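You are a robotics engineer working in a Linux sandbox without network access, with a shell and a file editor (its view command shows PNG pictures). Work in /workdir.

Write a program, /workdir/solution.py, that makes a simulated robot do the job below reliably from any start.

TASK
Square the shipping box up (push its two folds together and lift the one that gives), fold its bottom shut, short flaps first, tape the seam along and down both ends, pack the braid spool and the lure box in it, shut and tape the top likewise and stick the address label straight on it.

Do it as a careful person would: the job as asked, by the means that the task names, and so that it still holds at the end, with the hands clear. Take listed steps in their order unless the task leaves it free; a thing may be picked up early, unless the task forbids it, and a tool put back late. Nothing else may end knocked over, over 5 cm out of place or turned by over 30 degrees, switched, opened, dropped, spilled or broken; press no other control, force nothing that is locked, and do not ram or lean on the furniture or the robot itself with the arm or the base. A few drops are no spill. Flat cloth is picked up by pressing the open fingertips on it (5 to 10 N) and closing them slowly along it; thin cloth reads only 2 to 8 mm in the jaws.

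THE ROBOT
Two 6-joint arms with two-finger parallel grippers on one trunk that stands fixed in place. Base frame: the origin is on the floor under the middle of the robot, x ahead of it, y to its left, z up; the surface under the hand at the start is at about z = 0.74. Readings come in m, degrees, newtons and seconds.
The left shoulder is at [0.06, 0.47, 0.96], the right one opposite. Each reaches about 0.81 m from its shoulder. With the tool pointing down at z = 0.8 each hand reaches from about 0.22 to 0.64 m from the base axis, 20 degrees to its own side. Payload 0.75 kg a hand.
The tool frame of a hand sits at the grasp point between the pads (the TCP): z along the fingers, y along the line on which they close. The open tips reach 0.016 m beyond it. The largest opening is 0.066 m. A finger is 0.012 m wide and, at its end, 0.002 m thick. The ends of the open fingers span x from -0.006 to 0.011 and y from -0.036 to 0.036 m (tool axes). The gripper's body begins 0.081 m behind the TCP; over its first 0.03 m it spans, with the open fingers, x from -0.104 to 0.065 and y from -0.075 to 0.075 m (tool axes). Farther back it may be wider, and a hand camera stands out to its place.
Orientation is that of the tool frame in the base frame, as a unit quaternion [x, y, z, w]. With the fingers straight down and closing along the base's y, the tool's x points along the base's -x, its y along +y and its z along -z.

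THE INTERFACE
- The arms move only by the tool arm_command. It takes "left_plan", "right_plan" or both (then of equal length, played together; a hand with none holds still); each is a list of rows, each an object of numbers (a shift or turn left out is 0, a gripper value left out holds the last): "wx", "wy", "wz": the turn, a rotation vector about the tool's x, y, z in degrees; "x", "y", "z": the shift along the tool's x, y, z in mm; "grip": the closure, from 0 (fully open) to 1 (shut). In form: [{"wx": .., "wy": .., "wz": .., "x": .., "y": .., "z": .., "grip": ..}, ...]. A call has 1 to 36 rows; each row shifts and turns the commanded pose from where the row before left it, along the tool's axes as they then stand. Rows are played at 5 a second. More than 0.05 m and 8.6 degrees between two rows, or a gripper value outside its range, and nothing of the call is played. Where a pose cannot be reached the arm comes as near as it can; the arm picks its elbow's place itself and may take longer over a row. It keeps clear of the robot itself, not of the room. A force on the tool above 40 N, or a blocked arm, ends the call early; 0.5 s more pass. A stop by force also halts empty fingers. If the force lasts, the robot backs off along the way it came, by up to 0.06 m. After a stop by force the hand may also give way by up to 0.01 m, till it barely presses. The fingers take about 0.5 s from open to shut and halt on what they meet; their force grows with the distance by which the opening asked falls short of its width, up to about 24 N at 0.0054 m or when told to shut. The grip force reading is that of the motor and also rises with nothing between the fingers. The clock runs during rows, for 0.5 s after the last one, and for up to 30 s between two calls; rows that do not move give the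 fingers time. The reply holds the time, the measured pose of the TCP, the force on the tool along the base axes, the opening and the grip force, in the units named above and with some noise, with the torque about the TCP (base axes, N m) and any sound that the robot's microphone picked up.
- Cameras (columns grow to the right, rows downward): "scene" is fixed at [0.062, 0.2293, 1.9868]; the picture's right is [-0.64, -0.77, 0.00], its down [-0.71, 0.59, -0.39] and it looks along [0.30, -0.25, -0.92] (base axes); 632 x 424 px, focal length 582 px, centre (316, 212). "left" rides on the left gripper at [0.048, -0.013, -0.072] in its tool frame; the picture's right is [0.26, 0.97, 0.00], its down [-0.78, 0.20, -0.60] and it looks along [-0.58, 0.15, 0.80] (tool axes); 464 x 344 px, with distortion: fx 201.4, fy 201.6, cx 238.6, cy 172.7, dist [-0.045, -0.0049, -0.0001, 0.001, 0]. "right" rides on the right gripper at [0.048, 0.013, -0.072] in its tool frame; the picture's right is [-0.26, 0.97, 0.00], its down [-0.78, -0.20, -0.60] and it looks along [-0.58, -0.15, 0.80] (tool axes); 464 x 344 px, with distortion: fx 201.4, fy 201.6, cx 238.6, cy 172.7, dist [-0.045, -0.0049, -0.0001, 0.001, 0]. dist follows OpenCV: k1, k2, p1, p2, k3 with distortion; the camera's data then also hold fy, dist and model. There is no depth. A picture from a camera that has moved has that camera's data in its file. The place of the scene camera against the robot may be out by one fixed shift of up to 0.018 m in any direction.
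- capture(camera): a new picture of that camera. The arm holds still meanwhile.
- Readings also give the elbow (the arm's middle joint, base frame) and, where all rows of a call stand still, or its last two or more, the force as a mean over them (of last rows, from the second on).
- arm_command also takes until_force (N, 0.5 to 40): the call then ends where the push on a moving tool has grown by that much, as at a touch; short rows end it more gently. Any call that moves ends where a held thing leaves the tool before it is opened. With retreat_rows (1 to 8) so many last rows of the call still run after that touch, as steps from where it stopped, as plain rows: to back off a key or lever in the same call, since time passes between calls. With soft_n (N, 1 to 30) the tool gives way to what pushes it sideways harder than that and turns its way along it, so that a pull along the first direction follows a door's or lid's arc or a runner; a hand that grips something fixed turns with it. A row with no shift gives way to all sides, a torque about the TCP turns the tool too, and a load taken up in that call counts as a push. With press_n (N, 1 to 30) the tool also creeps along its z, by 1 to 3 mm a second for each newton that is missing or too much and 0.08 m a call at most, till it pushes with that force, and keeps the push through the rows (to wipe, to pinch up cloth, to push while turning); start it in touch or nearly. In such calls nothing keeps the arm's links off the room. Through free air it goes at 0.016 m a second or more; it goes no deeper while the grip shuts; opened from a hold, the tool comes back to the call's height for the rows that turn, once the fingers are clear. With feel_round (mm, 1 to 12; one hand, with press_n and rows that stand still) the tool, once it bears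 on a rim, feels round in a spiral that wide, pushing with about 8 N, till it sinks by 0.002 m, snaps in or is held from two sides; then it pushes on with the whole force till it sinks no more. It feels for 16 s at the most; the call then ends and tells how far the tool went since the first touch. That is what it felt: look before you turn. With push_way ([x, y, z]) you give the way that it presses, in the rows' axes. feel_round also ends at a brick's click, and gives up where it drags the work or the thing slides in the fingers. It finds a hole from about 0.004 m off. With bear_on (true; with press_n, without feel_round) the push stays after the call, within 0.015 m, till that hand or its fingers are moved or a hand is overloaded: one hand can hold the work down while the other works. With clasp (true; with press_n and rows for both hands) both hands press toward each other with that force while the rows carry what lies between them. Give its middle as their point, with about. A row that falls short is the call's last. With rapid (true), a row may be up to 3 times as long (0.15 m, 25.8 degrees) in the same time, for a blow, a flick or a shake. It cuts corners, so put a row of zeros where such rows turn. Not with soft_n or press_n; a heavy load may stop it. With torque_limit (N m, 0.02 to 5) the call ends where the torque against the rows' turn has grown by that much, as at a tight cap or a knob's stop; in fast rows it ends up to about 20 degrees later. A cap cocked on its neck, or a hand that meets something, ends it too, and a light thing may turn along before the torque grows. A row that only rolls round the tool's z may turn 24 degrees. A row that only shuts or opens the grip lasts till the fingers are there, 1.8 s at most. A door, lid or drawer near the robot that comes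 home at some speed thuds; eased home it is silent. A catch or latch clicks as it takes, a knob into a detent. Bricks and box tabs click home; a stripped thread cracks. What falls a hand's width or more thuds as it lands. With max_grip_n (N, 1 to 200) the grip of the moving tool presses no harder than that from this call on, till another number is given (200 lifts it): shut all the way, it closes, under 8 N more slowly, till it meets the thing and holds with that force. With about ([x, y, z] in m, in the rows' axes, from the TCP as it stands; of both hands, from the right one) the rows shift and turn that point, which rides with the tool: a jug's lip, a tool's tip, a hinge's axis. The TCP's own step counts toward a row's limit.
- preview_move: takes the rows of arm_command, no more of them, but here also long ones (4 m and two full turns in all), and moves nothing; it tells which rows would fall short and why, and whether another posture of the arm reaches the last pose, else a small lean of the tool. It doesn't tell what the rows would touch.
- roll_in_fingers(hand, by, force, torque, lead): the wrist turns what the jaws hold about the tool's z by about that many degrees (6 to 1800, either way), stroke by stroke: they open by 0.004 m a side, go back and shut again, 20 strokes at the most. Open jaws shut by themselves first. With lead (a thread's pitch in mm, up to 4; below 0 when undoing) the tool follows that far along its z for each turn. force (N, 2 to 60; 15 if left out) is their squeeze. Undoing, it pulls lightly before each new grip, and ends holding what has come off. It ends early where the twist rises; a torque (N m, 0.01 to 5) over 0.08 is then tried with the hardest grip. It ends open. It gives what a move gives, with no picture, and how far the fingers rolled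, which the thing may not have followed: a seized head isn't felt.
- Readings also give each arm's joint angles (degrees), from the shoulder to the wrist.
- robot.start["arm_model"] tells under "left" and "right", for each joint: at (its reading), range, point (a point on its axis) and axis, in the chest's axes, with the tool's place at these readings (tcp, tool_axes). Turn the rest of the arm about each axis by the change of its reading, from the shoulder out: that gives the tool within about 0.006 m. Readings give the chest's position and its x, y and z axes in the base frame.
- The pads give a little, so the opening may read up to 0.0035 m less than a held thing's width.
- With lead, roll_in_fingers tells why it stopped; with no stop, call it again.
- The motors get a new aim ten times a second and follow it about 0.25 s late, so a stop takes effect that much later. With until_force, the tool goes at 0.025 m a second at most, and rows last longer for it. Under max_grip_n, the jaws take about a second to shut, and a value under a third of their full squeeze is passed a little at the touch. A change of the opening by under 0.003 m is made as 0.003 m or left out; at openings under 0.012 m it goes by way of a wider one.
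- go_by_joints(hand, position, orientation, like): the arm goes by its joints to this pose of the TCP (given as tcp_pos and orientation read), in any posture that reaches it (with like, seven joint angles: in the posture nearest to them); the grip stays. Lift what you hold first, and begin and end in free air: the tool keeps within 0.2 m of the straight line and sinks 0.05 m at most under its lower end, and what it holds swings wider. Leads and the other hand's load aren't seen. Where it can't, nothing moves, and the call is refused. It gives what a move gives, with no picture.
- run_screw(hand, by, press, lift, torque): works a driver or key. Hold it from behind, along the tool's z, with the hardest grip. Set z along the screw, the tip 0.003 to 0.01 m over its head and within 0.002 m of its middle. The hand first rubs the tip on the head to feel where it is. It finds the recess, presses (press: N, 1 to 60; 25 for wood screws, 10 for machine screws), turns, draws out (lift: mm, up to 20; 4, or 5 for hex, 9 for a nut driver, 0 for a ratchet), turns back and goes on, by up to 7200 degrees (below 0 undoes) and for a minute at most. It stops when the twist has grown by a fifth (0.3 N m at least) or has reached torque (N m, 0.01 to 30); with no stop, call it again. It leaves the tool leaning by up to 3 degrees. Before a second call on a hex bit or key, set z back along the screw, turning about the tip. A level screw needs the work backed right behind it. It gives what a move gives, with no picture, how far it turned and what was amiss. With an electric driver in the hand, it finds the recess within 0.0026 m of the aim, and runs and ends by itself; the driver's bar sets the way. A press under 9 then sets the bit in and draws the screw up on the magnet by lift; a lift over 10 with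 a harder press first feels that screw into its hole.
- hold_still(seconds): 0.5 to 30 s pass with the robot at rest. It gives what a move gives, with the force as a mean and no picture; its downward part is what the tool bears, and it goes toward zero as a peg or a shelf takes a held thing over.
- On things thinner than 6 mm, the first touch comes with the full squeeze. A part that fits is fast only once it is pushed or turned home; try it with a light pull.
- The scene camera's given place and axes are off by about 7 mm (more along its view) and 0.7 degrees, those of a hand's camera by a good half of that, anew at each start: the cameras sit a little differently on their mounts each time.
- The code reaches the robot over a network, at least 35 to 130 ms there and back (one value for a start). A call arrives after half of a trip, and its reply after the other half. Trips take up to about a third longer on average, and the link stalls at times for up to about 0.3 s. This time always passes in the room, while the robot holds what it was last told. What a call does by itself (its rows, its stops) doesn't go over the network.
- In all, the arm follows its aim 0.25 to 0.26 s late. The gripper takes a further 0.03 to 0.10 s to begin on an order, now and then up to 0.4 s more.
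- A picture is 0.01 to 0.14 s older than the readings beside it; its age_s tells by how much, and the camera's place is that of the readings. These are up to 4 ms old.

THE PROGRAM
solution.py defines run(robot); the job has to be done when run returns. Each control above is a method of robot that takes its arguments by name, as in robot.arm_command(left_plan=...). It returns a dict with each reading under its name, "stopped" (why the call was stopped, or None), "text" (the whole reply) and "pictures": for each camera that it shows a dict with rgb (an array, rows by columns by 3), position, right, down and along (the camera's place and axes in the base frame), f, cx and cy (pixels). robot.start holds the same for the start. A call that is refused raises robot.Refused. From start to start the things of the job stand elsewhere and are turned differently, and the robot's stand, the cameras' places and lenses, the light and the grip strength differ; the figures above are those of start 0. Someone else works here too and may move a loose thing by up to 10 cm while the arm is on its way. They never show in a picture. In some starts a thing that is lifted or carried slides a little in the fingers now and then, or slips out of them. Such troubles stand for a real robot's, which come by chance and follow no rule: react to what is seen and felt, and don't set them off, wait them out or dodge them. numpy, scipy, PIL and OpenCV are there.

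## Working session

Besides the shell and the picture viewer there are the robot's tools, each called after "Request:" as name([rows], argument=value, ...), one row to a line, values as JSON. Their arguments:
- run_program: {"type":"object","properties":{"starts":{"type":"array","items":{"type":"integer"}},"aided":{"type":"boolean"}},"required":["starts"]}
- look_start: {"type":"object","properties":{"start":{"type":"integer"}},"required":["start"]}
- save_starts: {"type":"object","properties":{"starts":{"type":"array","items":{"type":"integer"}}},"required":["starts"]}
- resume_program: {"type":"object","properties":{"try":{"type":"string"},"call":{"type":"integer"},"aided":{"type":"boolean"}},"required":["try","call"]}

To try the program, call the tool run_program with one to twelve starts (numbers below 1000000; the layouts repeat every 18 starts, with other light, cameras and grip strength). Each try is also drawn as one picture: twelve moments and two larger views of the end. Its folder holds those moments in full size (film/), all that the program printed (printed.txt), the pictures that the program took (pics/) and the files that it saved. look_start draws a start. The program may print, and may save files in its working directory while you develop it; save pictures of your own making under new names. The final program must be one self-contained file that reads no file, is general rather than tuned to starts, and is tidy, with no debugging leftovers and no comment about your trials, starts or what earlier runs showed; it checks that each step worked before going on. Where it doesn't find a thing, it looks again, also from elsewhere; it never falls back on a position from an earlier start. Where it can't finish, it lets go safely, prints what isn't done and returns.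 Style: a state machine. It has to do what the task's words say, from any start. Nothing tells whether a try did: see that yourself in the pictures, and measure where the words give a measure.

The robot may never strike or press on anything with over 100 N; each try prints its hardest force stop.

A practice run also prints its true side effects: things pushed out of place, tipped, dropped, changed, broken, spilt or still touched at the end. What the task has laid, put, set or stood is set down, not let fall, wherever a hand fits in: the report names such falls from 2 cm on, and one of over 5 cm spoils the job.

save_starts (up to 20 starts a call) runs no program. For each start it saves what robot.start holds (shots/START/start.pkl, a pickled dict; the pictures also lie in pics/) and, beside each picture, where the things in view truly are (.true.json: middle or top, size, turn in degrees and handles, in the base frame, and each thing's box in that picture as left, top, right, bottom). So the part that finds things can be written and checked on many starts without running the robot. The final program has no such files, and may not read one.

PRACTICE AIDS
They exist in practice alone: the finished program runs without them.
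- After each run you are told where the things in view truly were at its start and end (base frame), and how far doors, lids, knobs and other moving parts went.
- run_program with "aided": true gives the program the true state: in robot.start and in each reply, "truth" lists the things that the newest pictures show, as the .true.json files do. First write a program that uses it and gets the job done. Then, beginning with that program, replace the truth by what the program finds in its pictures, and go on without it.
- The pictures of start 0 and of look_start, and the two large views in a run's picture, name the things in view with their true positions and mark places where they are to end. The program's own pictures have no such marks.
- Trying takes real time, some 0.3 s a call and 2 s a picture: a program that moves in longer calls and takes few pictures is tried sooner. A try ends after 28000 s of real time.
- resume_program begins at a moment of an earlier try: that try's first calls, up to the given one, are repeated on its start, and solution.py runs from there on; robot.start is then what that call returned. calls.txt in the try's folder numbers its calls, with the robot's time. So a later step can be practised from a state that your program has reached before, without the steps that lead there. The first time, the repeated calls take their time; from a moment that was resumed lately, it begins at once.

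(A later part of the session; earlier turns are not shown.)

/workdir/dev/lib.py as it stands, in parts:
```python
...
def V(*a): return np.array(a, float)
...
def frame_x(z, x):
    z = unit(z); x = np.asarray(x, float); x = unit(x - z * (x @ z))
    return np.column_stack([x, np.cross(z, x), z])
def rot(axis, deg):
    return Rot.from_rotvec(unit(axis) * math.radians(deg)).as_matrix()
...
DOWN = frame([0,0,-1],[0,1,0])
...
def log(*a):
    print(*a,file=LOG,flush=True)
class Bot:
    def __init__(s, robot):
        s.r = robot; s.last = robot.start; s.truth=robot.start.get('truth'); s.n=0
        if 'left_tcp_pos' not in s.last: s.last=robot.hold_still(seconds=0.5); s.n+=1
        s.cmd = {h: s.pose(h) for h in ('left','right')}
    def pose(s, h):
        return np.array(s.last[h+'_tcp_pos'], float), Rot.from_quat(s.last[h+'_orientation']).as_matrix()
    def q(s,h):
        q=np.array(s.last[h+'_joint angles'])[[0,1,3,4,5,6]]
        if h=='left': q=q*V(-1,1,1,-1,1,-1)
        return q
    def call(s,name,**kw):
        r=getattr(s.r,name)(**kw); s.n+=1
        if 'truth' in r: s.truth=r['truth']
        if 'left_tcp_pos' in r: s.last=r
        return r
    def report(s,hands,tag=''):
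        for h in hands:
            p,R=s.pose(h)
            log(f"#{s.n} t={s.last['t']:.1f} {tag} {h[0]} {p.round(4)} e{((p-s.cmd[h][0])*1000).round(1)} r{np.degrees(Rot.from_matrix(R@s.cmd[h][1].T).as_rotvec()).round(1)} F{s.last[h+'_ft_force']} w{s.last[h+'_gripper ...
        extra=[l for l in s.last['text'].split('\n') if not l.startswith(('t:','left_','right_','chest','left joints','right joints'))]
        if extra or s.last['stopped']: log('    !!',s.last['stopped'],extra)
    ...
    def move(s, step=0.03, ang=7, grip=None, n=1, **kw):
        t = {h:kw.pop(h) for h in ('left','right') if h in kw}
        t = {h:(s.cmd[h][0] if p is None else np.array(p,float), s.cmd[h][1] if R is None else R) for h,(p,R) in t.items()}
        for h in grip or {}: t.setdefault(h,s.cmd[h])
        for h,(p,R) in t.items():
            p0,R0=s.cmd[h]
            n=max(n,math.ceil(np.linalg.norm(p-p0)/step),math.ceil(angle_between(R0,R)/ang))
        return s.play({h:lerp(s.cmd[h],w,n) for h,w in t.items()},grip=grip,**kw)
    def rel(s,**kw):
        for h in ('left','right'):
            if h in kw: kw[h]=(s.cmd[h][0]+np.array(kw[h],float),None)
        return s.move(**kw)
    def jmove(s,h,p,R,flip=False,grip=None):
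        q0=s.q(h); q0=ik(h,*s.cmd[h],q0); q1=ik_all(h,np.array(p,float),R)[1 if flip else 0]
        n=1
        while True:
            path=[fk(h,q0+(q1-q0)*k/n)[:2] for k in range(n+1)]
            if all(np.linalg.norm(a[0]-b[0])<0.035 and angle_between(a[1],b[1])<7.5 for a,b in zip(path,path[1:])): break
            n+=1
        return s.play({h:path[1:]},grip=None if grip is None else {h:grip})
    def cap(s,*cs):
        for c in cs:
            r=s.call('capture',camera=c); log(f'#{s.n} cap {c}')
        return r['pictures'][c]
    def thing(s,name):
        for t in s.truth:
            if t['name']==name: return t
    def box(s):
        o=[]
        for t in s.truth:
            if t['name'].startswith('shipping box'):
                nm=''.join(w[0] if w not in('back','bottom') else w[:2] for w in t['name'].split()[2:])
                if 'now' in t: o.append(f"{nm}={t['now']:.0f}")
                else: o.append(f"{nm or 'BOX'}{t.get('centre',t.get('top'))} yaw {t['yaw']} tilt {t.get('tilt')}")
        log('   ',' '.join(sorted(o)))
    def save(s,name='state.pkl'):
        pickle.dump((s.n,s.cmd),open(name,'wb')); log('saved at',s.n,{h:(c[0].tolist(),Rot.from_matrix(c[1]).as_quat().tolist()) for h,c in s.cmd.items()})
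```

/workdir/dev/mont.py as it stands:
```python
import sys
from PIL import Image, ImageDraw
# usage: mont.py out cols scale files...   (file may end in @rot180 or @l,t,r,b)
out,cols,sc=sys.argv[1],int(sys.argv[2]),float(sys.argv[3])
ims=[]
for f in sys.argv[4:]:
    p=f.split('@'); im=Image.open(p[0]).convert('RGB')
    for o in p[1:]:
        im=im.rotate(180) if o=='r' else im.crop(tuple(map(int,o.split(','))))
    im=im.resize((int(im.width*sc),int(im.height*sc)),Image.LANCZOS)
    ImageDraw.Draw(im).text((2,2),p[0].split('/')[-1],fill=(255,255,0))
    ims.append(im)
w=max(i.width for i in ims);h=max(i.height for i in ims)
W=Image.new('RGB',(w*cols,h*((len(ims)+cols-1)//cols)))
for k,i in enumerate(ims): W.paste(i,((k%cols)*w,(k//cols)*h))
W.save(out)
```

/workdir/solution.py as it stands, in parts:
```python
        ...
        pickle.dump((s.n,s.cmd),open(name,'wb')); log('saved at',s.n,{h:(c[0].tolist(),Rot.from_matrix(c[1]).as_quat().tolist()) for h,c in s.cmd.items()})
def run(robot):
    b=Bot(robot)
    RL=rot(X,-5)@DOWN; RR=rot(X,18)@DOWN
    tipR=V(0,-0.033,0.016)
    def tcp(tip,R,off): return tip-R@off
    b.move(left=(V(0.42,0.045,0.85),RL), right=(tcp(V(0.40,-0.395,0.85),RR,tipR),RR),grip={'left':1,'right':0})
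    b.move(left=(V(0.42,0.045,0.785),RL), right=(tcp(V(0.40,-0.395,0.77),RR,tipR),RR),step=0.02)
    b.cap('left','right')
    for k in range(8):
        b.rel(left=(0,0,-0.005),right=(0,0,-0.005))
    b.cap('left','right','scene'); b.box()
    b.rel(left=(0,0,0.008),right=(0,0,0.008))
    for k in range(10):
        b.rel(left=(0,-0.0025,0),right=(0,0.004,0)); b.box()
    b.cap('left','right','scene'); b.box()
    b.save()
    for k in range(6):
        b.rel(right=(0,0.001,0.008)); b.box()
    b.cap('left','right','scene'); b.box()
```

View /tmp/a.png

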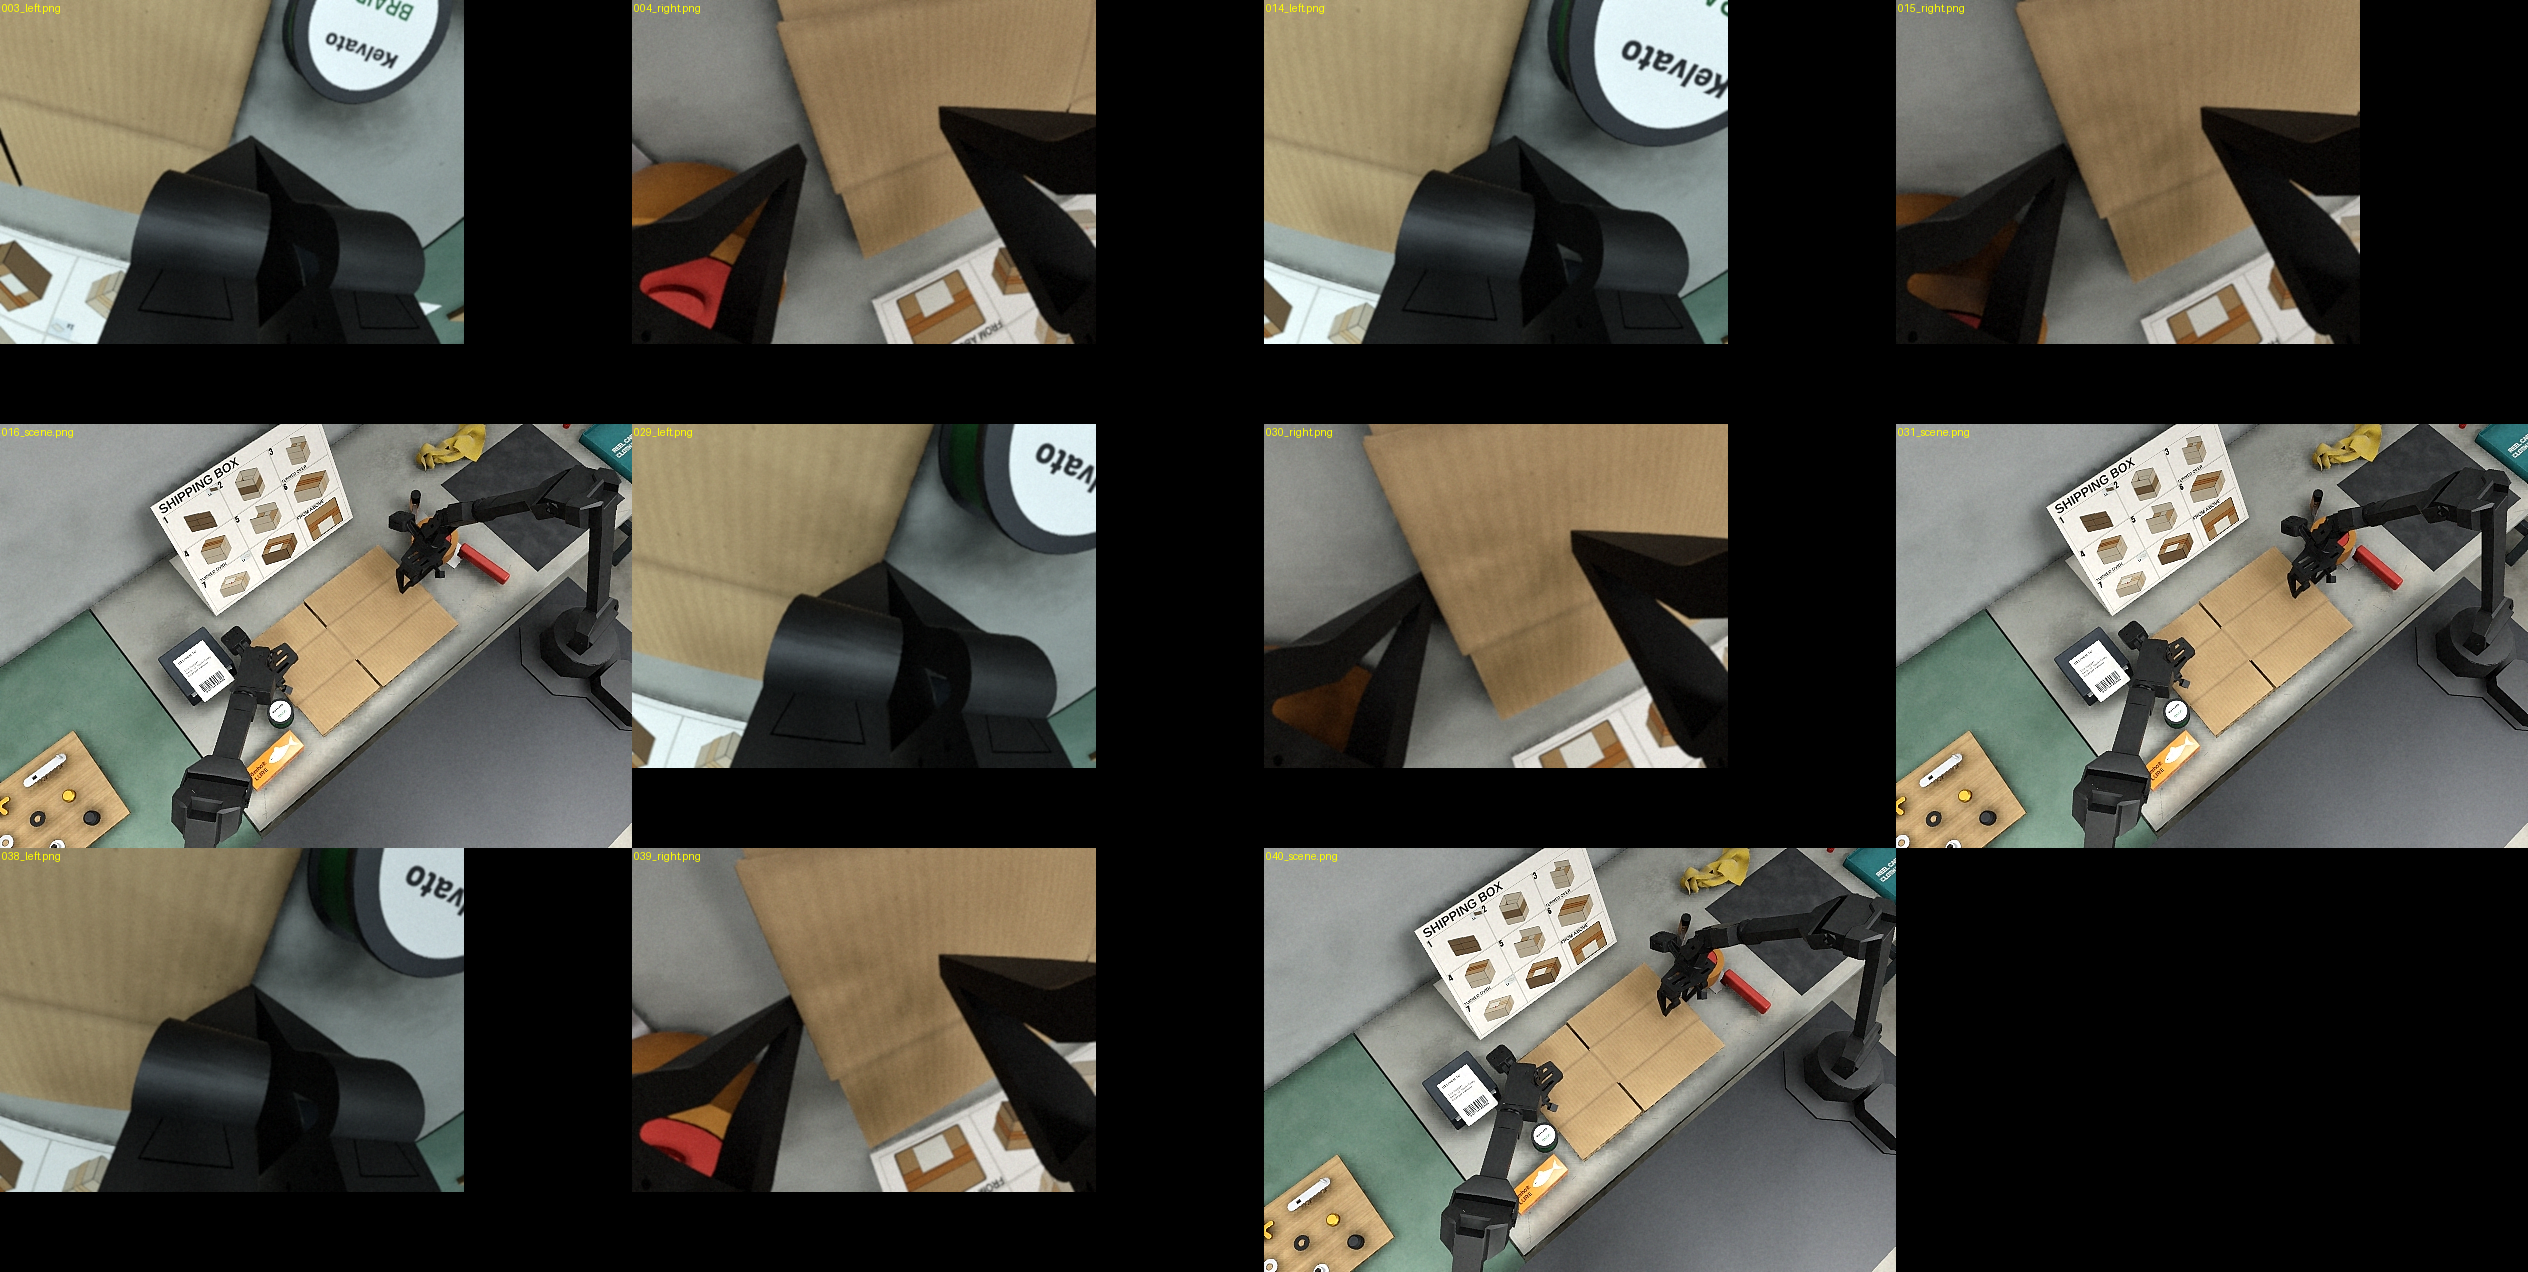

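```bash
cd /workdir/dev; python3 - <<'EOF'
s=open('lib.py').read()
s=s.replace("""        s.cmd = {h: s.pose(h) for h in ('left','right')}
""","""        s.cmd = {h: s.pose(h) for h in ('left','right')}; s.mem={}; s.hist={}
        if RESUME:
            n,(s.cmd,s.mem)=pickle.loads(RESUME); s.n+=n
    def snap(s):
        s.hist[s.n]=pickle.loads(pickle.dumps((s.cmd,s.mem))); pickle.dump(s.hist,open('hist.pkl','wb'))
""")
s=s.replace("""    def call(s,name,**kw):
""","""    def call(s,name,**kw):
        s.snap()
""")
s=s[:s.index("    def save(")]
s=s.replace("""            log(f"#{s.n} t={s.last['t']:.1f} {tag} {h[0]} {p.round(4)} e{((p-s.cmd[h][0])*1000).round(1)} r{np.degrees(Rot.from_matrix(R@s.cmd[h][1].T).as_rotvec()).round(1)} F{s.last[h+'_ft_force']} w{s.last[h+'_gripper_width']} q{s.q(h).round()}")""",
"""            f=lambda v:' '.join(str(int(round(x))) for x in v)
            log(f"#{s.n} {tag} {h[0]} {f(p*1000)} e {f((p-s.cmd[h][0])*1000)} F {f(s.last[h+'_ft_force'])} w{s.last[h+'_gripper_width']*1000:.0f} |q {f(s.q(h))} r {f(np.degrees(Rot.from_matrix(R@s.cmd[h][1].T).as_rotvec()))}")""")
s=s.replace("""else: o.append(f"{nm or 'BOX'}{t.get('centre',t.get('top'))} yaw {t['yaw']} tilt {t.get('tilt')}")""","""elif not nm: o.append(f"BOX{t['centre']} y{t['yaw']:.0f} t{t.get('tilt')}")""")
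s=s.replace("""if 'now' in t: o.append(""","""if 'now' in t:
                    if abs(t['now'])>=1 and nm!='baw': o.append(""")
s+="""
def run(robot):
    b=Bot(robot)
    try: exp(b)
    finally: b.snap()
"""
open('lib.py','w').write(s)
EOF
cat > b.py <<'EOF'
import sys,pickle,glob
# b.py exp.py [try call]
src=open('/workdir/dev/lib.py').read()
res=None
files=[a for a in sys.argv[1:] if a.endswith('.py')]; rest=[a for a in sys.argv[1:] if not a.endswith('.py')]
if rest:
    d=glob.glob(f'/workdir/runs/{int(rest[0]):03d}_*')[0]; n=int(rest[1])
    res=pickle.dumps((n,pickle.load(open(d+'/hist.pkl','rb'))[n])); print(d.split('/')[-1],n)
open('/workdir/solution.py','w').write(src+f'\nRESUME={res!r}\n'+'\n'.join(open('/workdir/dev/'+f).read() for f in files))
EOF
cat > L <<'EOF'
#!/bin/bash
# L [try] : show the log of a try without joints
d=$(ls -d /workdir/runs/${1:-}* | tail -1); echo $d; sed 's/ |q.*//' $d/log.txt | grep -v ' cap '; tail -5 $d/printed.txt | cut -c1-300
EOF
cat > P <<'EOF'
#!/bin/bash
# P cols scale [glob] : montage of the last try's pictures
d=$(ls -d /workdir/runs/${T:-}* | tail -1); python3 /workdir/dev/mont.py /tmp/a.png $1 $2 $(ls $d/pics/*${3:-}.png | grep -v /000_ | sed "s/\$/${4:-}/")
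EOF
chmod +x L P
cat > e2.py <<'EOF'
def exp(b):
    RL=rot(X,-5)@DOWN; RR=rot(X,10)@DOWN
    tipR=V(0,-0.033,0.016)
    def tcp(tip,R,off): return tip-R@off
    b.move(left=(V(0.42,0.045,0.85),RL), right=(tcp(V(0.40,-0.391,0.85),RR,tipR),RR),grip={'left':1,'right':0})
    b.move(left=(V(0.42,0.045,0.752),RL), right=(tcp(V(0.40,-0.391,0.736),RR,tipR),RR),step=0.015)
    b.rel(left=(0,-0.02,0),right=(0,0.025,0),n=5); b.box()
    for k in range(8):
        b.rel(left=(0,-0.003,0),right=(0,0.006,0)); b.box()
    b.cap('scene'); b.box()
    for k in range(6):
        b.rel(right=(0,0.002,0.012)); b.box()
    b.cap('scene'); b.box()
EOF
python3 b.py e2.py
```

```text
(no output)
```

Request:
run_program(starts=[0], aided=true)

```text
start 0: the program ran to its end; ended at 17 s after 19 calls; force stops 1, the hardest at 40 N; side effects: order carton right is still touched; order carton left is still touched; picture: runs/004_start0/film.png
truly, at the start (base frame, m): shipping box middle [0.4, -0.09, 0.742], turned -90.0 degrees; braid spool middle [0.358, 0.067, 0.76], turned -87.0 degrees; shipping box inside top [0.355, -0.09, 0.828], turned -90.0 degrees; lure box middle [0.29, 0.14, 0.757], turned -87.0 degrees; address label middle [0.52, 0.14, 0.815], turned -90.0 degrees; shipping box front bottom flap middle [0.306, -0.09, 0.742], turned to 0.0 degrees (shut 90.0, open 0.0); shipping box left bottom flap middle [0.31, -0.055, 0.749], turned to 0.0 degrees (shut 90.0, open 0.0); shipping box back bottom flap middle [0.306, -0.26, 0.752], turned to 0.0 degrees (shut 90.0, open 0.0); shipping box left wall middle [0.4, -0.055, 0.749], turned to 2.0 degrees (shut 90.0, open 0.0); shipping box back wall middle [0.4, -0.26, 0.752], turned to 178.0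 degrees (shut 90.0, open 0.0); shipping box front top flap middle [0.494, -0.09, 0.742], turned to 0.0 degrees (shut 90.0, open 0.0); shipping box left top flap middle [0.49, -0.055, 0.749], turned to 0.0 degrees (shut 90.0, open 0.0); shipping box back top flap middle [0.494, -0.26, 0.752], turned to 0.0 degrees (shut 90.0, open 0.0); label feeder middle [0.546, 0.14, 0.777], turned -90.0 degrees; red tape gun middle [0.414, -0.491, 0.769], turned 10.0 degrees; leaflet middle [0.734, -0.175, 0.873], turned -90.0 degrees
truly, at the end (base frame, m): shipping box middle [0.415, -0.081, 0.76], turned -93.0 degrees; braid spool middle [0.358, 0.067, 0.76], turned -87.0 degrees; shipping box inside top [0.37, -0.066, 0.846], turned -93.0 degrees; lure box middle [0.29, 0.14, 0.757], turned -87.0 degrees; address label middle [0.52, 0.14, 0.815], turned -90.0 degrees; shipping box left wall middle [0.417, -0.045, 0.762], turned to 2.0 degrees (shut 90.0, open 0.0); shipping box back wall middle [0.406, -0.247, 0.795], turned to 178.0 degrees (shut 90.0, open 0.0); shipping box left top flap middle [0.507, -0.05, 0.762], turned to 0.0 degrees (shut 90.0, open 0.0); shipping box back top flap middle [0.5, -0.252, 0.796], turned to 0.0 degrees (shut 90.0, open 0.0); shipping box back bottom flap middle [0.312, -0.242, 0.794], turned to 0.0 degrees (shut 90.0, open 0.0); shipping box front top flap middle [0.509, -0.086, 0.761], turned to -0.0 degrees (shut 90.0, open 0.0); label feeder middle [0.546, 0.14, 0.777], turned -90.0 degrees; shipping box left bottom flap middle [0.327, -0.04, 0.761], turned to 0.0 degrees (shut 90.0, open 0.0); red tape gun middle [0.414, -0.491, 0.769], turned 10.0 degrees; shipping box front bottom flap middle [0.321, -0.076, 0.759], turned to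 0.0 degrees (shut 90.0, open 0.0); leaflet middle [0.734, -0.175, 0.873], turned -90.0 degrees
truly, parts that move: shipping box front bottom flap turns from 90 (shut) to 0 (open) degrees: 0 at the start, 0 to 0 on the way, 0 at the end; shipping box left bottom flap turns from 90 (shut) to 0 (open) degrees: 0 at the start, 0 to 0 on the way, 0 at the end; shipping box back bottom flap turns from 90 (shut) to 0 (open) degrees: 0 at the start, 0 to 0 on the way, 0 at the end; shipping box left wall turns from 90 (shut) to 0 (open) degrees: 2 at the start, 2 to 2 on the way, 2 at the end; shipping box back wall turns from 90 (shut) to 0 (open) degrees: 178 at the start, 178 to 178 on the way, 178 at the end; shipping box front top flap turns from 90 (shut) to 0 (open) degrees: 0 at the start, 0 to 0 on the way, -0 at the end; shipping box left top flap turns from 90 (shut) to 0 (open) degrees: 0 at the start, 0 to 0 on the way, 0 at the end; shipping box back top flap turns from 90 (shut) to 0 (open) degrees: 0 at the start, 0 to 0 on the way, 0 at the end
```

```bash
cd /workdir/dev; ./L
```

```text
/workdir/runs/004_start0
#1  l 417 44 851 e -3 -1 1 F -8 7 0 w0
#1  r 402 -358 877 e 2 3 5 F 2 0 3 w66
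#2  l 421 41 758 e 1 -4 6 F 0 -1 2 w0
#2  r 403 -357 762 e 3 4 5 F 1 1 2 w66
#3  l 425 32 756 e 5 8 4 F -8 14 7 w0
#3  r 405 -348 762 e 5 -12 5 F -4 -10 11 w66
    BOX[0.4, -0.09, 0.742] y-90 t0 lw=2
#4  l 425 32 756 e 5 10 4 F -12 17 10 w0
#4  r 405 -347 762 e 5 -17 5 F -6 -13 10 w66
    BOX[0.4, -0.09, 0.742] y-90 t0 lw=2
#5  l 427 33 756 e 7 14 4 F -12 19 11 w0
#5  r 405 -347 762 e 5 -23 5 F -8 -17 14 w66
    BOX[0.401, -0.09, 0.742] y-90 t0 lw=2
#6  l 429 33 756 e 9 17 4 F -13 23 12 w0
#6  r 405 -346 762 e 5 -28 5 F -11 -22 17 w66
    BOX[0.402, -0.089, 0.742] y-91 t0 lw=2
#7  l 432 34 756 e 12 21 4 F -15 24 13 w0
#7  r 406 -345 762 e 6 -33 5 F -12 -25 20 w66
    BOX[0.405, -0.088, 0.742] y-91 t0 lw=2
#8  l 439 36 756 e 19 26 4 F -12 25 12 w0
#8  r 408 -342 762 e 8 -36 5 F -10 -26 20 w66
    BOX[0.41, -0.086, 0.742] y-92 t0 lw=2
#9  l 440 36 756 e 20 29 4 F -16 31 16 w0
#9  r 409 -342 762 e 9 -42 5 F -12 -30 21 w66
    BOX[0.411, -0.086, 0.742] y-92 t0 lw=2
#10  l 443 37 756 e 23 33 4 F 2 -3 3 w0
#10  r 410 -343 763 e 10 -48 6 F -1 -2 4 w66
    !! stopped in row 1 (right hand): the force on the tool passed its limit at 40 N (the readings are from after the stop); the commanded pose is now the measured one ['stops so far: 1, the hardest at 40 N', 'stopped in row 1 (right hand): the force on the tool passed its limit at 40 N (the readings are from after the stop); the commanded pose is now the measured one']
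    BOX[0.414, -0.085, 0.742] y-92 t0 lw=2
#11  l 444 38 758 e 1 4 2 F -9 13 2 w0
#11  r 410 -342 763 e 0 -5 0 F -4 -4 1 w66
    !! None ['stops so far: 1, the hardest at 40 N']
    BOX[0.415, -0.084, 0.742] y-92 t0 lw=2
    BOX[0.415, -0.084, 0.742] y-92 t0 lw=2
#13  r 406 -341 766 e -4 -6 -9 F 0 -3 -5 w66
    !! None ['stops so far: 1, the hardest at 40 N']
    BOX[0.414, -0.084, 0.743] y-93 t1 lw=2
#14  r 406 -340 777 e -4 -8 -10 F -1 -5 -5 w66
    !! None ['stops so far: 1, the hardest at 40 N']
    BOX[0.414, -0.083, 0.746] y-93 t2 lw=2
#15  r 406 -338 789 e -4 -8 -10 F -1 -4 -5 w66
    !! None ['stops so far: 1, the hardest at 40 N']
    BOX[0.415, -0.082, 0.75] y-93 t3 lw=2
#16  r 406 -337 801 e -4 -8 -10 F 0 -4 -5 w66
    !! None ['stops so far: 1, the hardest at 40 N']
    BOX[0.415, -0.082, 0.753] y-93 t5 lw=2
#17  r 406 -336 813 e -4 -9 -10 F -1 -4 -5 w66
    !! None ['stops so far: 1, the hardest at 40 N']
    BOX[0.415, -0.081, 0.757] y-93 t7 lw=2
#18  r 406 -334 825 e -4 -9 -10 F 0 -4 -4 w66
    !! None ['stops so far: 1, the hardest at 40 N']
    BOX[0.415, -0.081, 0.76] y-93 t9 lw=2
    BOX[0.415, -0.081, 0.76] y-93 t9 lw=2
```

```bash
cd /workdir/dev; sed -i "s/'chest','left joints','right joints'/'chest','left joints','right joints','stops so far','stopped in'/" lib.py; cat > e3.py <<'EOF'
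def about(b,h,off,R):
    p,R0=b.cmd[h]; return (p+R0@off-R@off,R)
def exp(b):
    tipR=V(0,-0.033,0.012); tipL=V(0,0,0.012)
    def ramp():
        for k in range(5):
            b.rel(left=(-0.003,-0.004,0),right=(0.0005,0.008,0)); b.box()
            if b.thing('shipping box left wall')['now']>5: return True
            if b.last['stopped']: return False
        b.rel(left=(0.015,0.02,0),right=(-0.0025,-0.04,0),n=5)
    b.rel(right=(0,0.003,-0.035),n=5)
    if ramp(): return
    b.move(left=about(b,'left',tipL,rot(X,-20)@DOWN),right=about(b,'right',tipR,rot(X,-3)@DOWN),ang=3)
    b.cap('left','right')
    if ramp(): return
    b.move(left=about(b,'left',tipL,rot(X,-32)@DOWN),right=about(b,'right',tipR,rot(X,-8)@DOWN),ang=3)
    b.cap('left','right')
    if ramp(): return
EOF
python3 b.py e3.py 4 18
```

```text
004_start0 18
```

Request:
resume_program(try="004_start0", call=18, aided=true)

```text
start 0: the program ran to its end; ended at 38 s after 25 calls; force stops 1, the hardest at 40 N; side effects: order label is still touched; picture: runs/005_start0/film.png
truly, at the start (base frame, m): shipping box middle [0.4, -0.09, 0.742], turned -90.0 degrees; braid spool middle [0.358, 0.067, 0.76], turned -87.0 degrees; shipping box inside top [0.355, -0.09, 0.828], turned -90.0 degrees; lure box middle [0.29, 0.14, 0.757], turned -87.0 degrees; address label middle [0.52, 0.14, 0.815], turned -90.0 degrees; shipping box front bottom flap middle [0.306, -0.09, 0.742], turned to 0.0 degrees (shut 90.0, open 0.0); shipping box left bottom flap middle [0.31, -0.055, 0.749], turned to 0.0 degrees (shut 90.0, open 0.0); shipping box back bottom flap middle [0.306, -0.26, 0.752], turned to 0.0 degrees (shut 90.0, open 0.0); shipping box left wall middle [0.4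, -0.055, 0.749], turned to 2.0 degrees (shut 90.0, open 0.0); shipping box back wall middle [0.4, -0.26, 0.752], turned to 178.0 degrees (shut 90.0, open 0.0); shipping box front top flap middle [0.494, -0.09, 0.742], turned to 0.0 degrees (shut 90.0, open 0.0); shipping box left top flap middle [0.49, -0.055, 0.749], turned to 0.0 degrees (shut 90.0, open 0.0); shipping box back top flap middle [0.494, -0.26, 0.752], turned to 0.0 degrees (shut 90.0, open 0.0); label feeder middle [0.546, 0.14, 0.777], turned -90.0 degrees; red tape gun middle [0.414, -0.491, 0.769], turned 10.0 degrees; leaflet middle [0.734, -0.175, 0.873], turned -90.0 degrees
truly, at the end (base frame, m): shipping box middle [0.422, -0.084, 0.742], turned -94.0 degrees; braid spool middle [0.36, 0.079, 0.76], turned -84.0 degrees; shipping box inside top [0.377, -0.081, 0.828], turned -94.0 degrees; lure box middle [0.29, 0.14, 0.757], turned -87.0 degrees; address label middle [0.52, 0.14, 0.825], turned -90.0 degrees; shipping box back wall middle [0.411, -0.254, 0.752], turned to 178.0 degrees (shut 90.0, open 0.0); shipping box left wall middle [0.424, -0.049, 0.749], turned to 2.0 degrees (shut 90.0, open 0.0); shipping box left top flap middle [0.514, -0.055, 0.748], turned to 0.2 degrees (shut 90.0, open 0.0); shipping box back top flap middle [0.505, -0.26, 0.751], turned to 0.3 degrees (shut 90.0, open 0.0); shipping box back bottom flap middle [0.317, -0.248, 0.751], turned to 0.2 degrees (shut 90.0, open 0.0); shipping box front top flap middle [0.515, -0.09, 0.742], turned to 0.0 degrees (shut 90.0, open 0.0); shipping box left bottom flap middle [0.334, -0.043, 0.749], turned to 0.1 degrees (shut 90.0, open 0.0); label feeder middle [0.546, 0.14, 0.777], turned -90.0 degrees; red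 tape gun middle [0.414, -0.491, 0.769], turned 10.0 degrees; shipping box front bottom flap middle [0.328, -0.078, 0.742], turned to 0.2 degrees (shut 90.0, open 0.0); leaflet middle [0.734, -0.175, 0.873], turned -90.0 degrees
truly, parts that move: shipping box front bottom flap turns from 90 (shut) to 0 (open) degrees: 0 at the start, 0 to 0.2 on the way, 0.2 at the end; shipping box left bottom flap turns from 90 (shut) to 0 (open) degrees: 0 at the start, 0 to 0.1 on the way, 0.1 at the end; shipping box back bottom flap turns from 90 (shut) to 0 (open) degrees: 0 at the start, 0 to 0.2 on the way, 0.2 at the end; shipping box left wall turns from 90 (shut) to 0 (open) degrees: 2 at the start, 2 to 2 on the way, 2 at the end; shipping box back wall turns from 90 (shut) to 0 (open) degrees: 178 at the start, 178 to 178 on the way, 178 at the end; shipping box front top flap turns from 90 (shut) to 0 (open) degrees: 0 at the start, 0 to 0 on the way, 0 at the end; shipping box left top flap turns from 90 (shut) to 0 (open) degrees: 0 at the start, 0 to 0.2 on the way, 0.2 at the end; shipping box back top flap turns from 90 (shut) to 0 (open) degrees: 0 at the start, 0 to 0.3 on the way, 0.3 at the end
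```

```bash
cd /workdir/dev; ./L; head -30 $(ls -d ../runs/* | tail -1)/calls.txt | tail -14
```

```text
/workdir/runs/005_start0
#19  r 416 -332 803 e 6 -10 3 F 0 -5 2 w66
#20  l 450 45 757 e 10 15 1 F -8 17 3 w0
#20  r 414 -331 799 e 3 -17 -1 F -3 -10 2 w66
    BOX[0.42, -0.076, 0.752] y-93 t5 lw=2
#21  l 452 45 757 e 15 20 1 F -10 20 5 w0
#21  r 414 -330 796 e 3 -24 -4 F -7 -13 1 w66
    BOX[0.421, -0.075, 0.751] y-93 t5 lw=2
#22  l 453 46 757 e 19 25 1 F -11 22 5 w0
#22  r 416 -328 796 e 5 -31 -4 F -8 -17 2 w66
    BOX[0.422, -0.074, 0.751] y-93 t5 lw=2
#23  l 455 48 757 e 24 30 1 F -12 25 7 w0
#23  r 419 -326 795 e 7 -37 -5 F -6 -19 2 w66
    BOX[0.425, -0.073, 0.751] y-93 t4 lw=2
#24  l 458 50 757 e 30 36 1 F -11 26 8 w0
#24  r 420 -324 795 e 8 -42 -5 F -7 -22 2 w66
    BOX[0.427, -0.071, 0.751] y-93 t4 lw=2
#25  l 458 50 757 e 15 16 1 F 10 -2 4 w0
#25  r 410 -326 794 e 0 -4 -6 F 6 -2 -3 w66
#26  l 453 37 772 e 10 0 17 F 4 0 14 w0
#26  r 407 -319 794 e -1 0 0 F -6 -3 2 w66
#29  l 453 37 773 e 14 4 17 F 0 5 14 w0
#29  r 407 -312 794 e -1 -2 0 F -5 -4 3 w66
    BOX[0.422, -0.084, 0.742] y-94 t0 lw=2
#30  l 454 37 773 e 17 8 18 F -2 7 13 w0
#30  r 408 -305 794 e -1 -2 1 F -4 -4 2 w66
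    BOX[0.422, -0.084, 0.742] y-94 t0 lw=2
#31  l 455 37 772 e 21 12 17 F -3 10 13 w0
#31  r 408 -297 794 e -1 -2 1 F -5 -3 1 w66
    BOX[0.422, -0.084, 0.742] y-94 t0 lw=2
#32  l 456 36 772 e 25 15 17 F -6 14 13 w0
#32  r 410 -289 794 e 0 -3 0 F -5 -4 2 w66
    BOX[0.422, -0.084, 0.742] y-94 t0 lw=2
#33  l 455 34 772 e 27 16 17 F -2 11 12 w0
#33  r 410 -281 794 e 0 -3 1 F -4 -3 2 w66
    BOX[0.422, -0.084, 0.742] y-94 t0 lw=2
#34  l 452 33 773 e 10 -4 18 F 7 -5 11 w0
#34  r 407 -316 790 e -1 3 -3 F 5 3 -4 w66
#35  l 453 26 796 e 10 -13 42 F -6 4 34 w0
#35  r 408 -320 791 e 0 -2 1 F -5 -3 2 w66
#38  l 454 26 797 e 14 -10 43 F -7 9 34 w0
#38  r 408 -312 791 e 0 -2 0 F -5 -4 1 w66
    BOX[0.422, -0.084, 0.742] y-94 t0 lw=2
#39  l 454 26 797 e 17 -6 43 F -6 10 31 w0
#39  r 408 -305 791 e 0 -3 1 F -6 -4 2 w66
    BOX[0.422, -0.084, 0.742] y-94 t0 lw=2
#40  l 455 26 796 e 21 -2 42 F -9 12 31 w0
#40  r 409 -297 790 e 0 -3 0 F -5 -4 2 w66
    BOX[0.422, -0.084, 0.742] y-94 t0 lw=2
#41  l 456 26 796 e 25 2 42 F -8 13 31 w0
#41  r 410 -289 791 e 1 -3 0 F -5 -4 2 w66
    BOX[0.422, -0.084, 0.742] y-94 t0 lw=2
#42  l 457 25 796 e 29 6 42 F -8 16 31 w0
#42  r 410 -280 790 e -1 -2 0 F -5 -5 2 w66
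    BOX[0.422, -0.084, 0.742] y-94 t0 lw=2
#43  l 455 26 797 e 12 -14 43 F -5 4 32 w0
#43  r 406 -315 785 e -1 3 -5 F 6 4 -3 w66
17 16.2 s arm_command
18 17.0 s arm_command
19 18.5 s arm_command
20 19.3 s arm_command
21 20.0 s arm_command
22 20.8 s arm_command
23 21.6 s arm_command
24 22.3 s arm_command
25 23.9 s arm_command
26 25.8 s arm_command
27 25.9 s capture
28 26.0 s capture
29 26.7 s arm_command
30 27.5 s arm_command
```

```bash
cd /workdir/dev; cat > e4.py <<'EOF'
CAMP={'left':V(0.048,-0.013,-0.072),'right':V(0.048,0.013,-0.072)}
def exp(b):
    out=[]
    def shot(c,o):
        p=b.cap(c); out.append((c,p,b.pose(o),b.last[o+'_gripper_width']))
    # left looks at the right hand
    RLk=frame_x(V(0,-1,-1.3),V(0,1,-1))
    b.move(left=(V(0.40,0.10,1.0),None),right=(V(0.40,-0.15,1.0),DOWN),grip={'left':0,'right':1})
    b.jmove('left',V(0.40,0.02,0.99),RLk)
    b.move(right=(V(0.37,-0.13,0.97),DOWN)); shot('left','right')
    b.move(right=(V(0.37,-0.14,0.97),rot(Z,-90)@DOWN)); shot('left','right')
    b.move(grip={'right':0},n=4); shot('left','right')
    b.move(right=(V(0.37,-0.14,0.97),rot(Z,-45)@DOWN)); shot('left','right')
    b.cap('scene')
    pickle.dump(out,open('shots.pkl','wb'))
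EOF
python3 b.py e4.py
```

```text
(no output)
```

Request:
run_program(starts=[17])

```text
start 17: the program ran to its end; ended at 13 s after 11 calls; force stops 0; side effects: none; picture: runs/006_start17/film.png
truly, at the start (base frame, m): shipping box middle [0.447, -0.12, 0.742], turned -83.0 degrees; braid spool middle [0.433, 0.094, 0.76], turned -19.0 degrees; shipping box inside top [0.402, -0.125, 0.828], turned -83.0 degrees; lure box middle [0.399, 0.208, 0.757], turned 146.0 degrees; address label middle [0.59, 0.139, 0.815], turned -88.0 degrees; shipping box back bottom flap middle [0.373, -0.3, 0.752], turned to 0.0 degrees (shut 90.0, open 0.0); shipping box front bottom flap middle [0.353, -0.131, 0.742], turned to 0.0 degrees (shut 90.0, open 0.0); shipping box left bottom flap middle [0.353, -0.096, 0.749], turned to 0.0 degrees (shut 90.0, open 0.0); shipping box back wall middle [0.466, -0.289, 0.752], turned to 178.0 degrees (shut 90.0, open 0.0); shipping box left wall middle [0.443, -0.085, 0.749], turned to 2.0 degrees (shut 90.0, open 0.0); shipping box back top flap middle [0.559, -0.278, 0.752], turned to 0.0 degrees (shut 90.0, open 0.0); shipping box front top flap middle [0.54, -0.11, 0.742], turned to 0.0 degrees (shut 90.0, open 0.0); shipping box left top flap middle [0.532, -0.075, 0.749], turned to 0.0 degrees (shut 90.0, open 0.0); label feeder middle [0.616, 0.14, 0.777], turned -88.0 degrees; red tape gun middle [0.545, -0.488, 0.769], turned 20.0 degrees
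truly, at the end (base frame, m): shipping box middle [0.447, -0.12, 0.742], turned -83.0 degrees; braid spool middle [0.433, 0.094, 0.76], turned -19.0 degrees; shipping box inside top [0.402, -0.125, 0.828], turned -83.0 degrees; lure box middle [0.399, 0.208, 0.757], turned 146.0 degrees; address label middle [0.59, 0.139, 0.815], turned -88.0 degrees; shipping box left bottom flap middle [0.353, -0.096, 0.749], turned to 0.0 degrees (shut 90.0, open 0.0); shipping box front bottom flap middle [0.353, -0.131, 0.742], turned to 0.0 degrees (shut 90.0, open 0.0); shipping box left wall middle [0.443, -0.085, 0.749], turned to 2.0 degrees (shut 90.0, open 0.0); shipping box back bottom flap middle [0.373, -0.3, 0.752], turned to 0.0 degrees (shut 90.0, open 0.0); shipping box back wall middle [0.466, -0.289, 0.752], turned to 178.0 degrees (shut 90.0, open 0.0); shipping box left top flap middle [0.532, -0.075, 0.749], turned to 0.0 degrees (shut 90.0, open 0.0); shipping box front top flap middle [0.54, -0.11, 0.742], turned to 0.0 degrees (shut 90.0, open 0.0); shipping box back top flap middle [0.559, -0.278, 0.752], turned to 0.0 degrees (shut 90.0, open 0.0); label feeder middle [0.616, 0.14, 0.777], turned -88.0 degrees; red tape gun middle [0.545, -0.488, 0.769], turned 20.0 degrees
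truly, parts that move: shipping box back bottom flap turns from 90 (shut) to 0 (open) degrees: 0 at the start, 0 to 0 on the way, 0 at the end; shipping box front bottom flap turns from 90 (shut) to 0 (open) degrees: 0 at the start, 0 to 0 on the way, 0 at the end; shipping box left bottom flap turns from 90 (shut) to 0 (open) degrees: 0 at the start, 0 to 0 on the way, 0 at the end; shipping box back wall turns from 90 (shut) to 0 (open) degrees: 178 at the start, 178 to 178 on the way, 178 at the end; shipping box left wall turns from 90 (shut) to 0 (open) degrees: 2 at the start, 2 to 2 on the way, 2 at the end; shipping box back top flap turns from 90 (shut) to 0 (open) degrees: 0 at the start, 0 to 0 on the way, 0 at the end; shipping box front top flap turns from 90 (shut) to 0 (open) degrees: 0 at the start, 0 to 0 on the way, 0 at the end; shipping box left top flap turns from 90 (shut) to 0 (open) degrees: 0 at the start, 0 to 0 on the way, 0 at the end
```

```bash
cd /workdir/dev; ./L; cat > t.py <<'EOF'
from lib import *
import glob
d=sorted(glob.glob('../runs/*'))[-1]
def proj(c,P):
    P=np.atleast_2d(P)-c['position']; z=P@c['along']; x=P@c['right']/z; y=P@c['down']/z
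    if 'dist' in c:
        r2=x*x+y*y; k=1+c['dist'][0]*r2+c['dist'][1]*r2*r2; x=x*k;y=y*k
    return np.c_[c['cx']+c['f']*x,c['cy']+c['f']*y]
ims=[]
for i,(c,p,(tp,R),w) in enumerate(pickle.load(open(d+'/shots.pkl','rb'))):
    im=cv2.resize(((p['rgb']/255.)**0.55*255).astype(np.uint8),None,fx=2.5,fy=2.5,interpolation=cv2.INTER_CUBIC)
    ax=X if i==0 else Y
    for a in np.arange(-0.1,0.101,0.02):
        for z in np.arange(-0.2,0.021,0.02):
            u=proj(p,tp+R@(ax*a+Z*z))[0]*2.5+0.75
            cv2.circle(im,tuple(u.round().astype(int)),4 if abs(a)<1e-6 and abs(z)<1e-6 else 2,(255,0,0) if a>-1e-6 else (0,255,0),-1)
    ims.append(im[::-1,::-1][:,200:1000])
cv2.imwrite('/tmp/a.png',np.hstack(ims[:3])[...,::-1])
EOF
python3 t.py
```

```text
/workdir/runs/006_start17
#1  l 398 100 1001 e -2 0 1 F -8 7 -4 w66
#1  r 400 -154 1001 e 0 -4 1 F -4 -6 -3 w0
#2  l 399 17 982 e -1 -3 -8 F 8 -7 0 w66
#3  r 373 -131 973 e 3 -1 3 F 2 3 1 w0
#5  r 369 -138 965 e -1 2 -5 F 2 2 -2 w0
#7  r 370 -138 965 e 0 2 -5 F 6 6 0 w66
#9  r 369 -137 965 e -1 3 -5 F 5 6 1 w66
```

View /tmp/a.png

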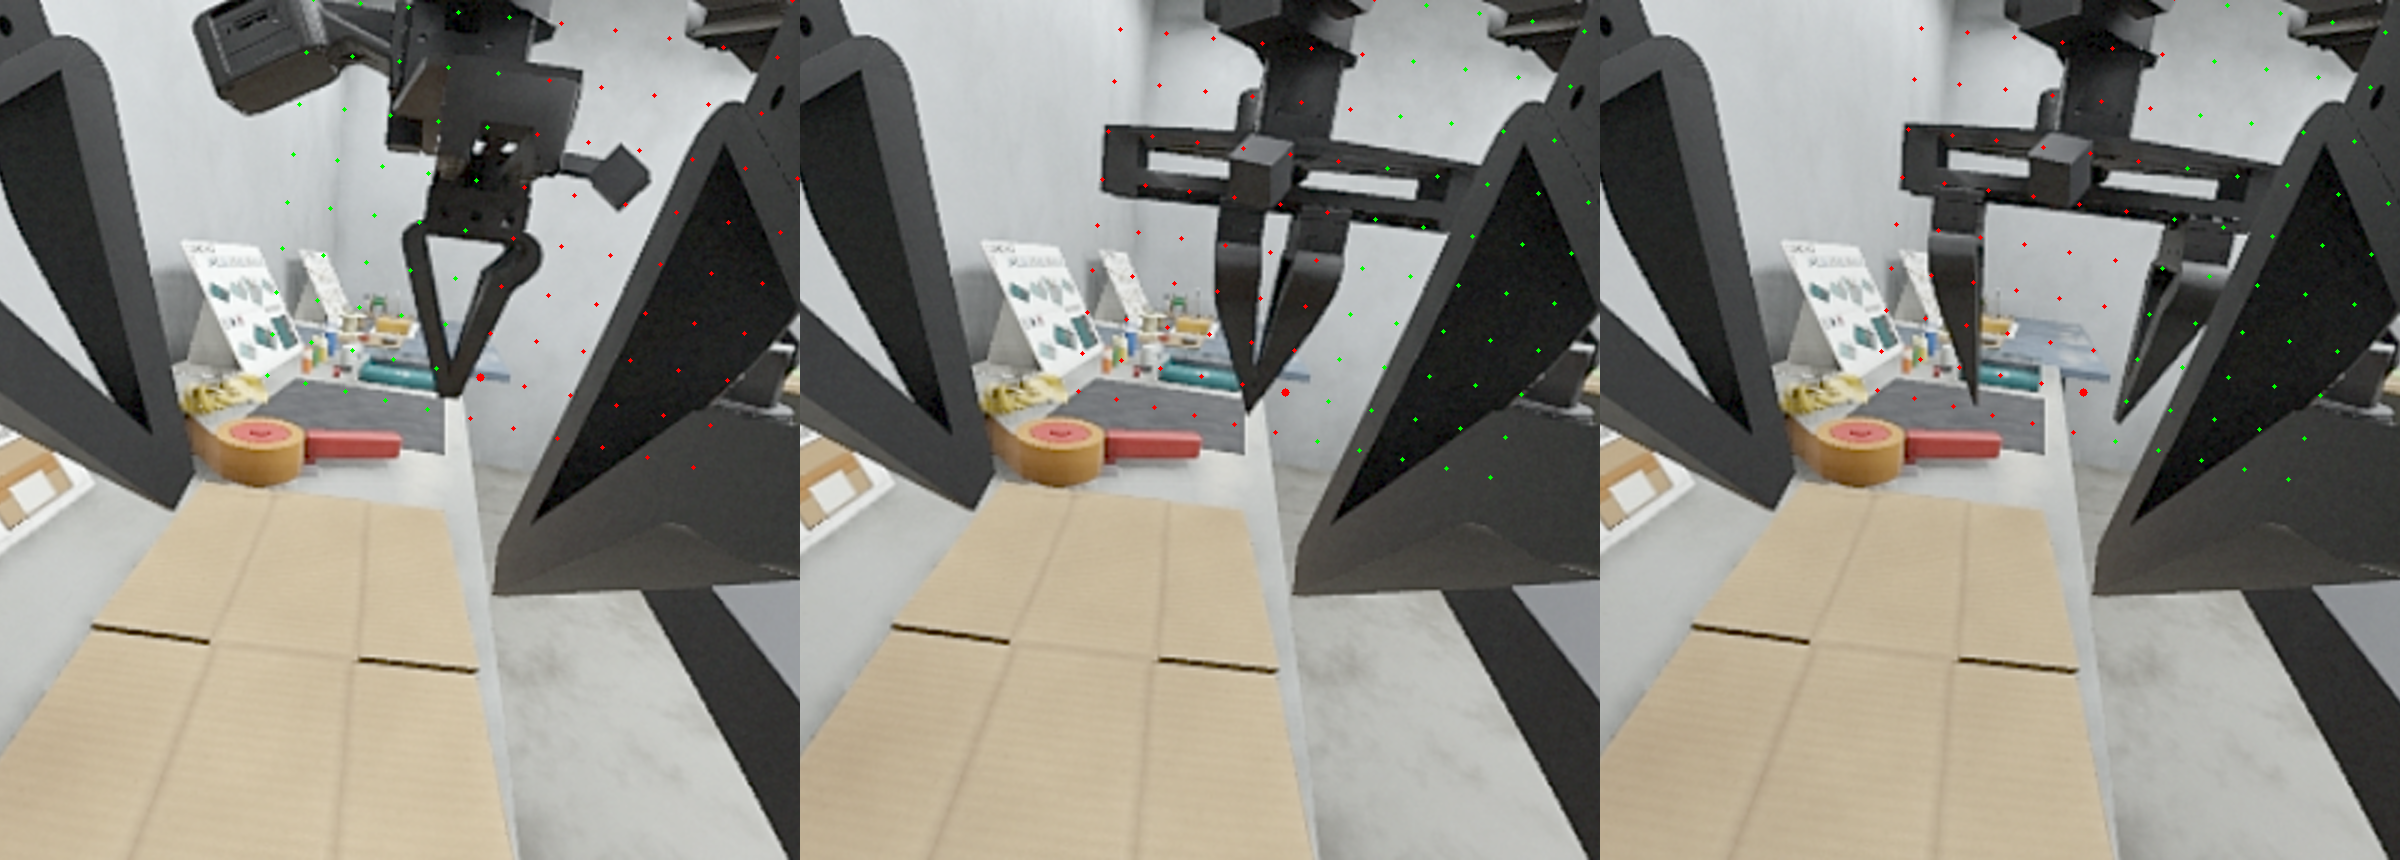

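```bash
cd /workdir/dev; cat > e2.py <<'EOF'
def tcp(tip,R,off): return tip-R@off
def exp(b):
    RL=rot(X,-10)@DOWN; RR=rot(X,3)@DOWN
    tipL=V(0,0.033,0.016)
    b.move(left=(tcp(V(0.41,0.045,0.85),RL,tipL),RL), right=(V(0.40,-0.397,0.87),RR),grip={'left':0,'right':1})
    b.move(left=(tcp(V(0.41,0.045,0.736),RL,tipL),RL), right=(V(0.40,-0.397,0.752),RR),step=0.015)
    b.rel(left=(-0.002,-0.022,0),right=(0,0.028,0),n=5); b.box()
    for k in range(4):
        b.rel(left=(0,-0.001,0.012)); b.box()
    for k in range(8):
        b.rel(left=(0,-0.005,0.008),right=(0,0.003,0)); b.box()
    b.cap('scene','left','right'); b.box()
EOF
python3 b.py e2.py
```

```text
(no output)
```

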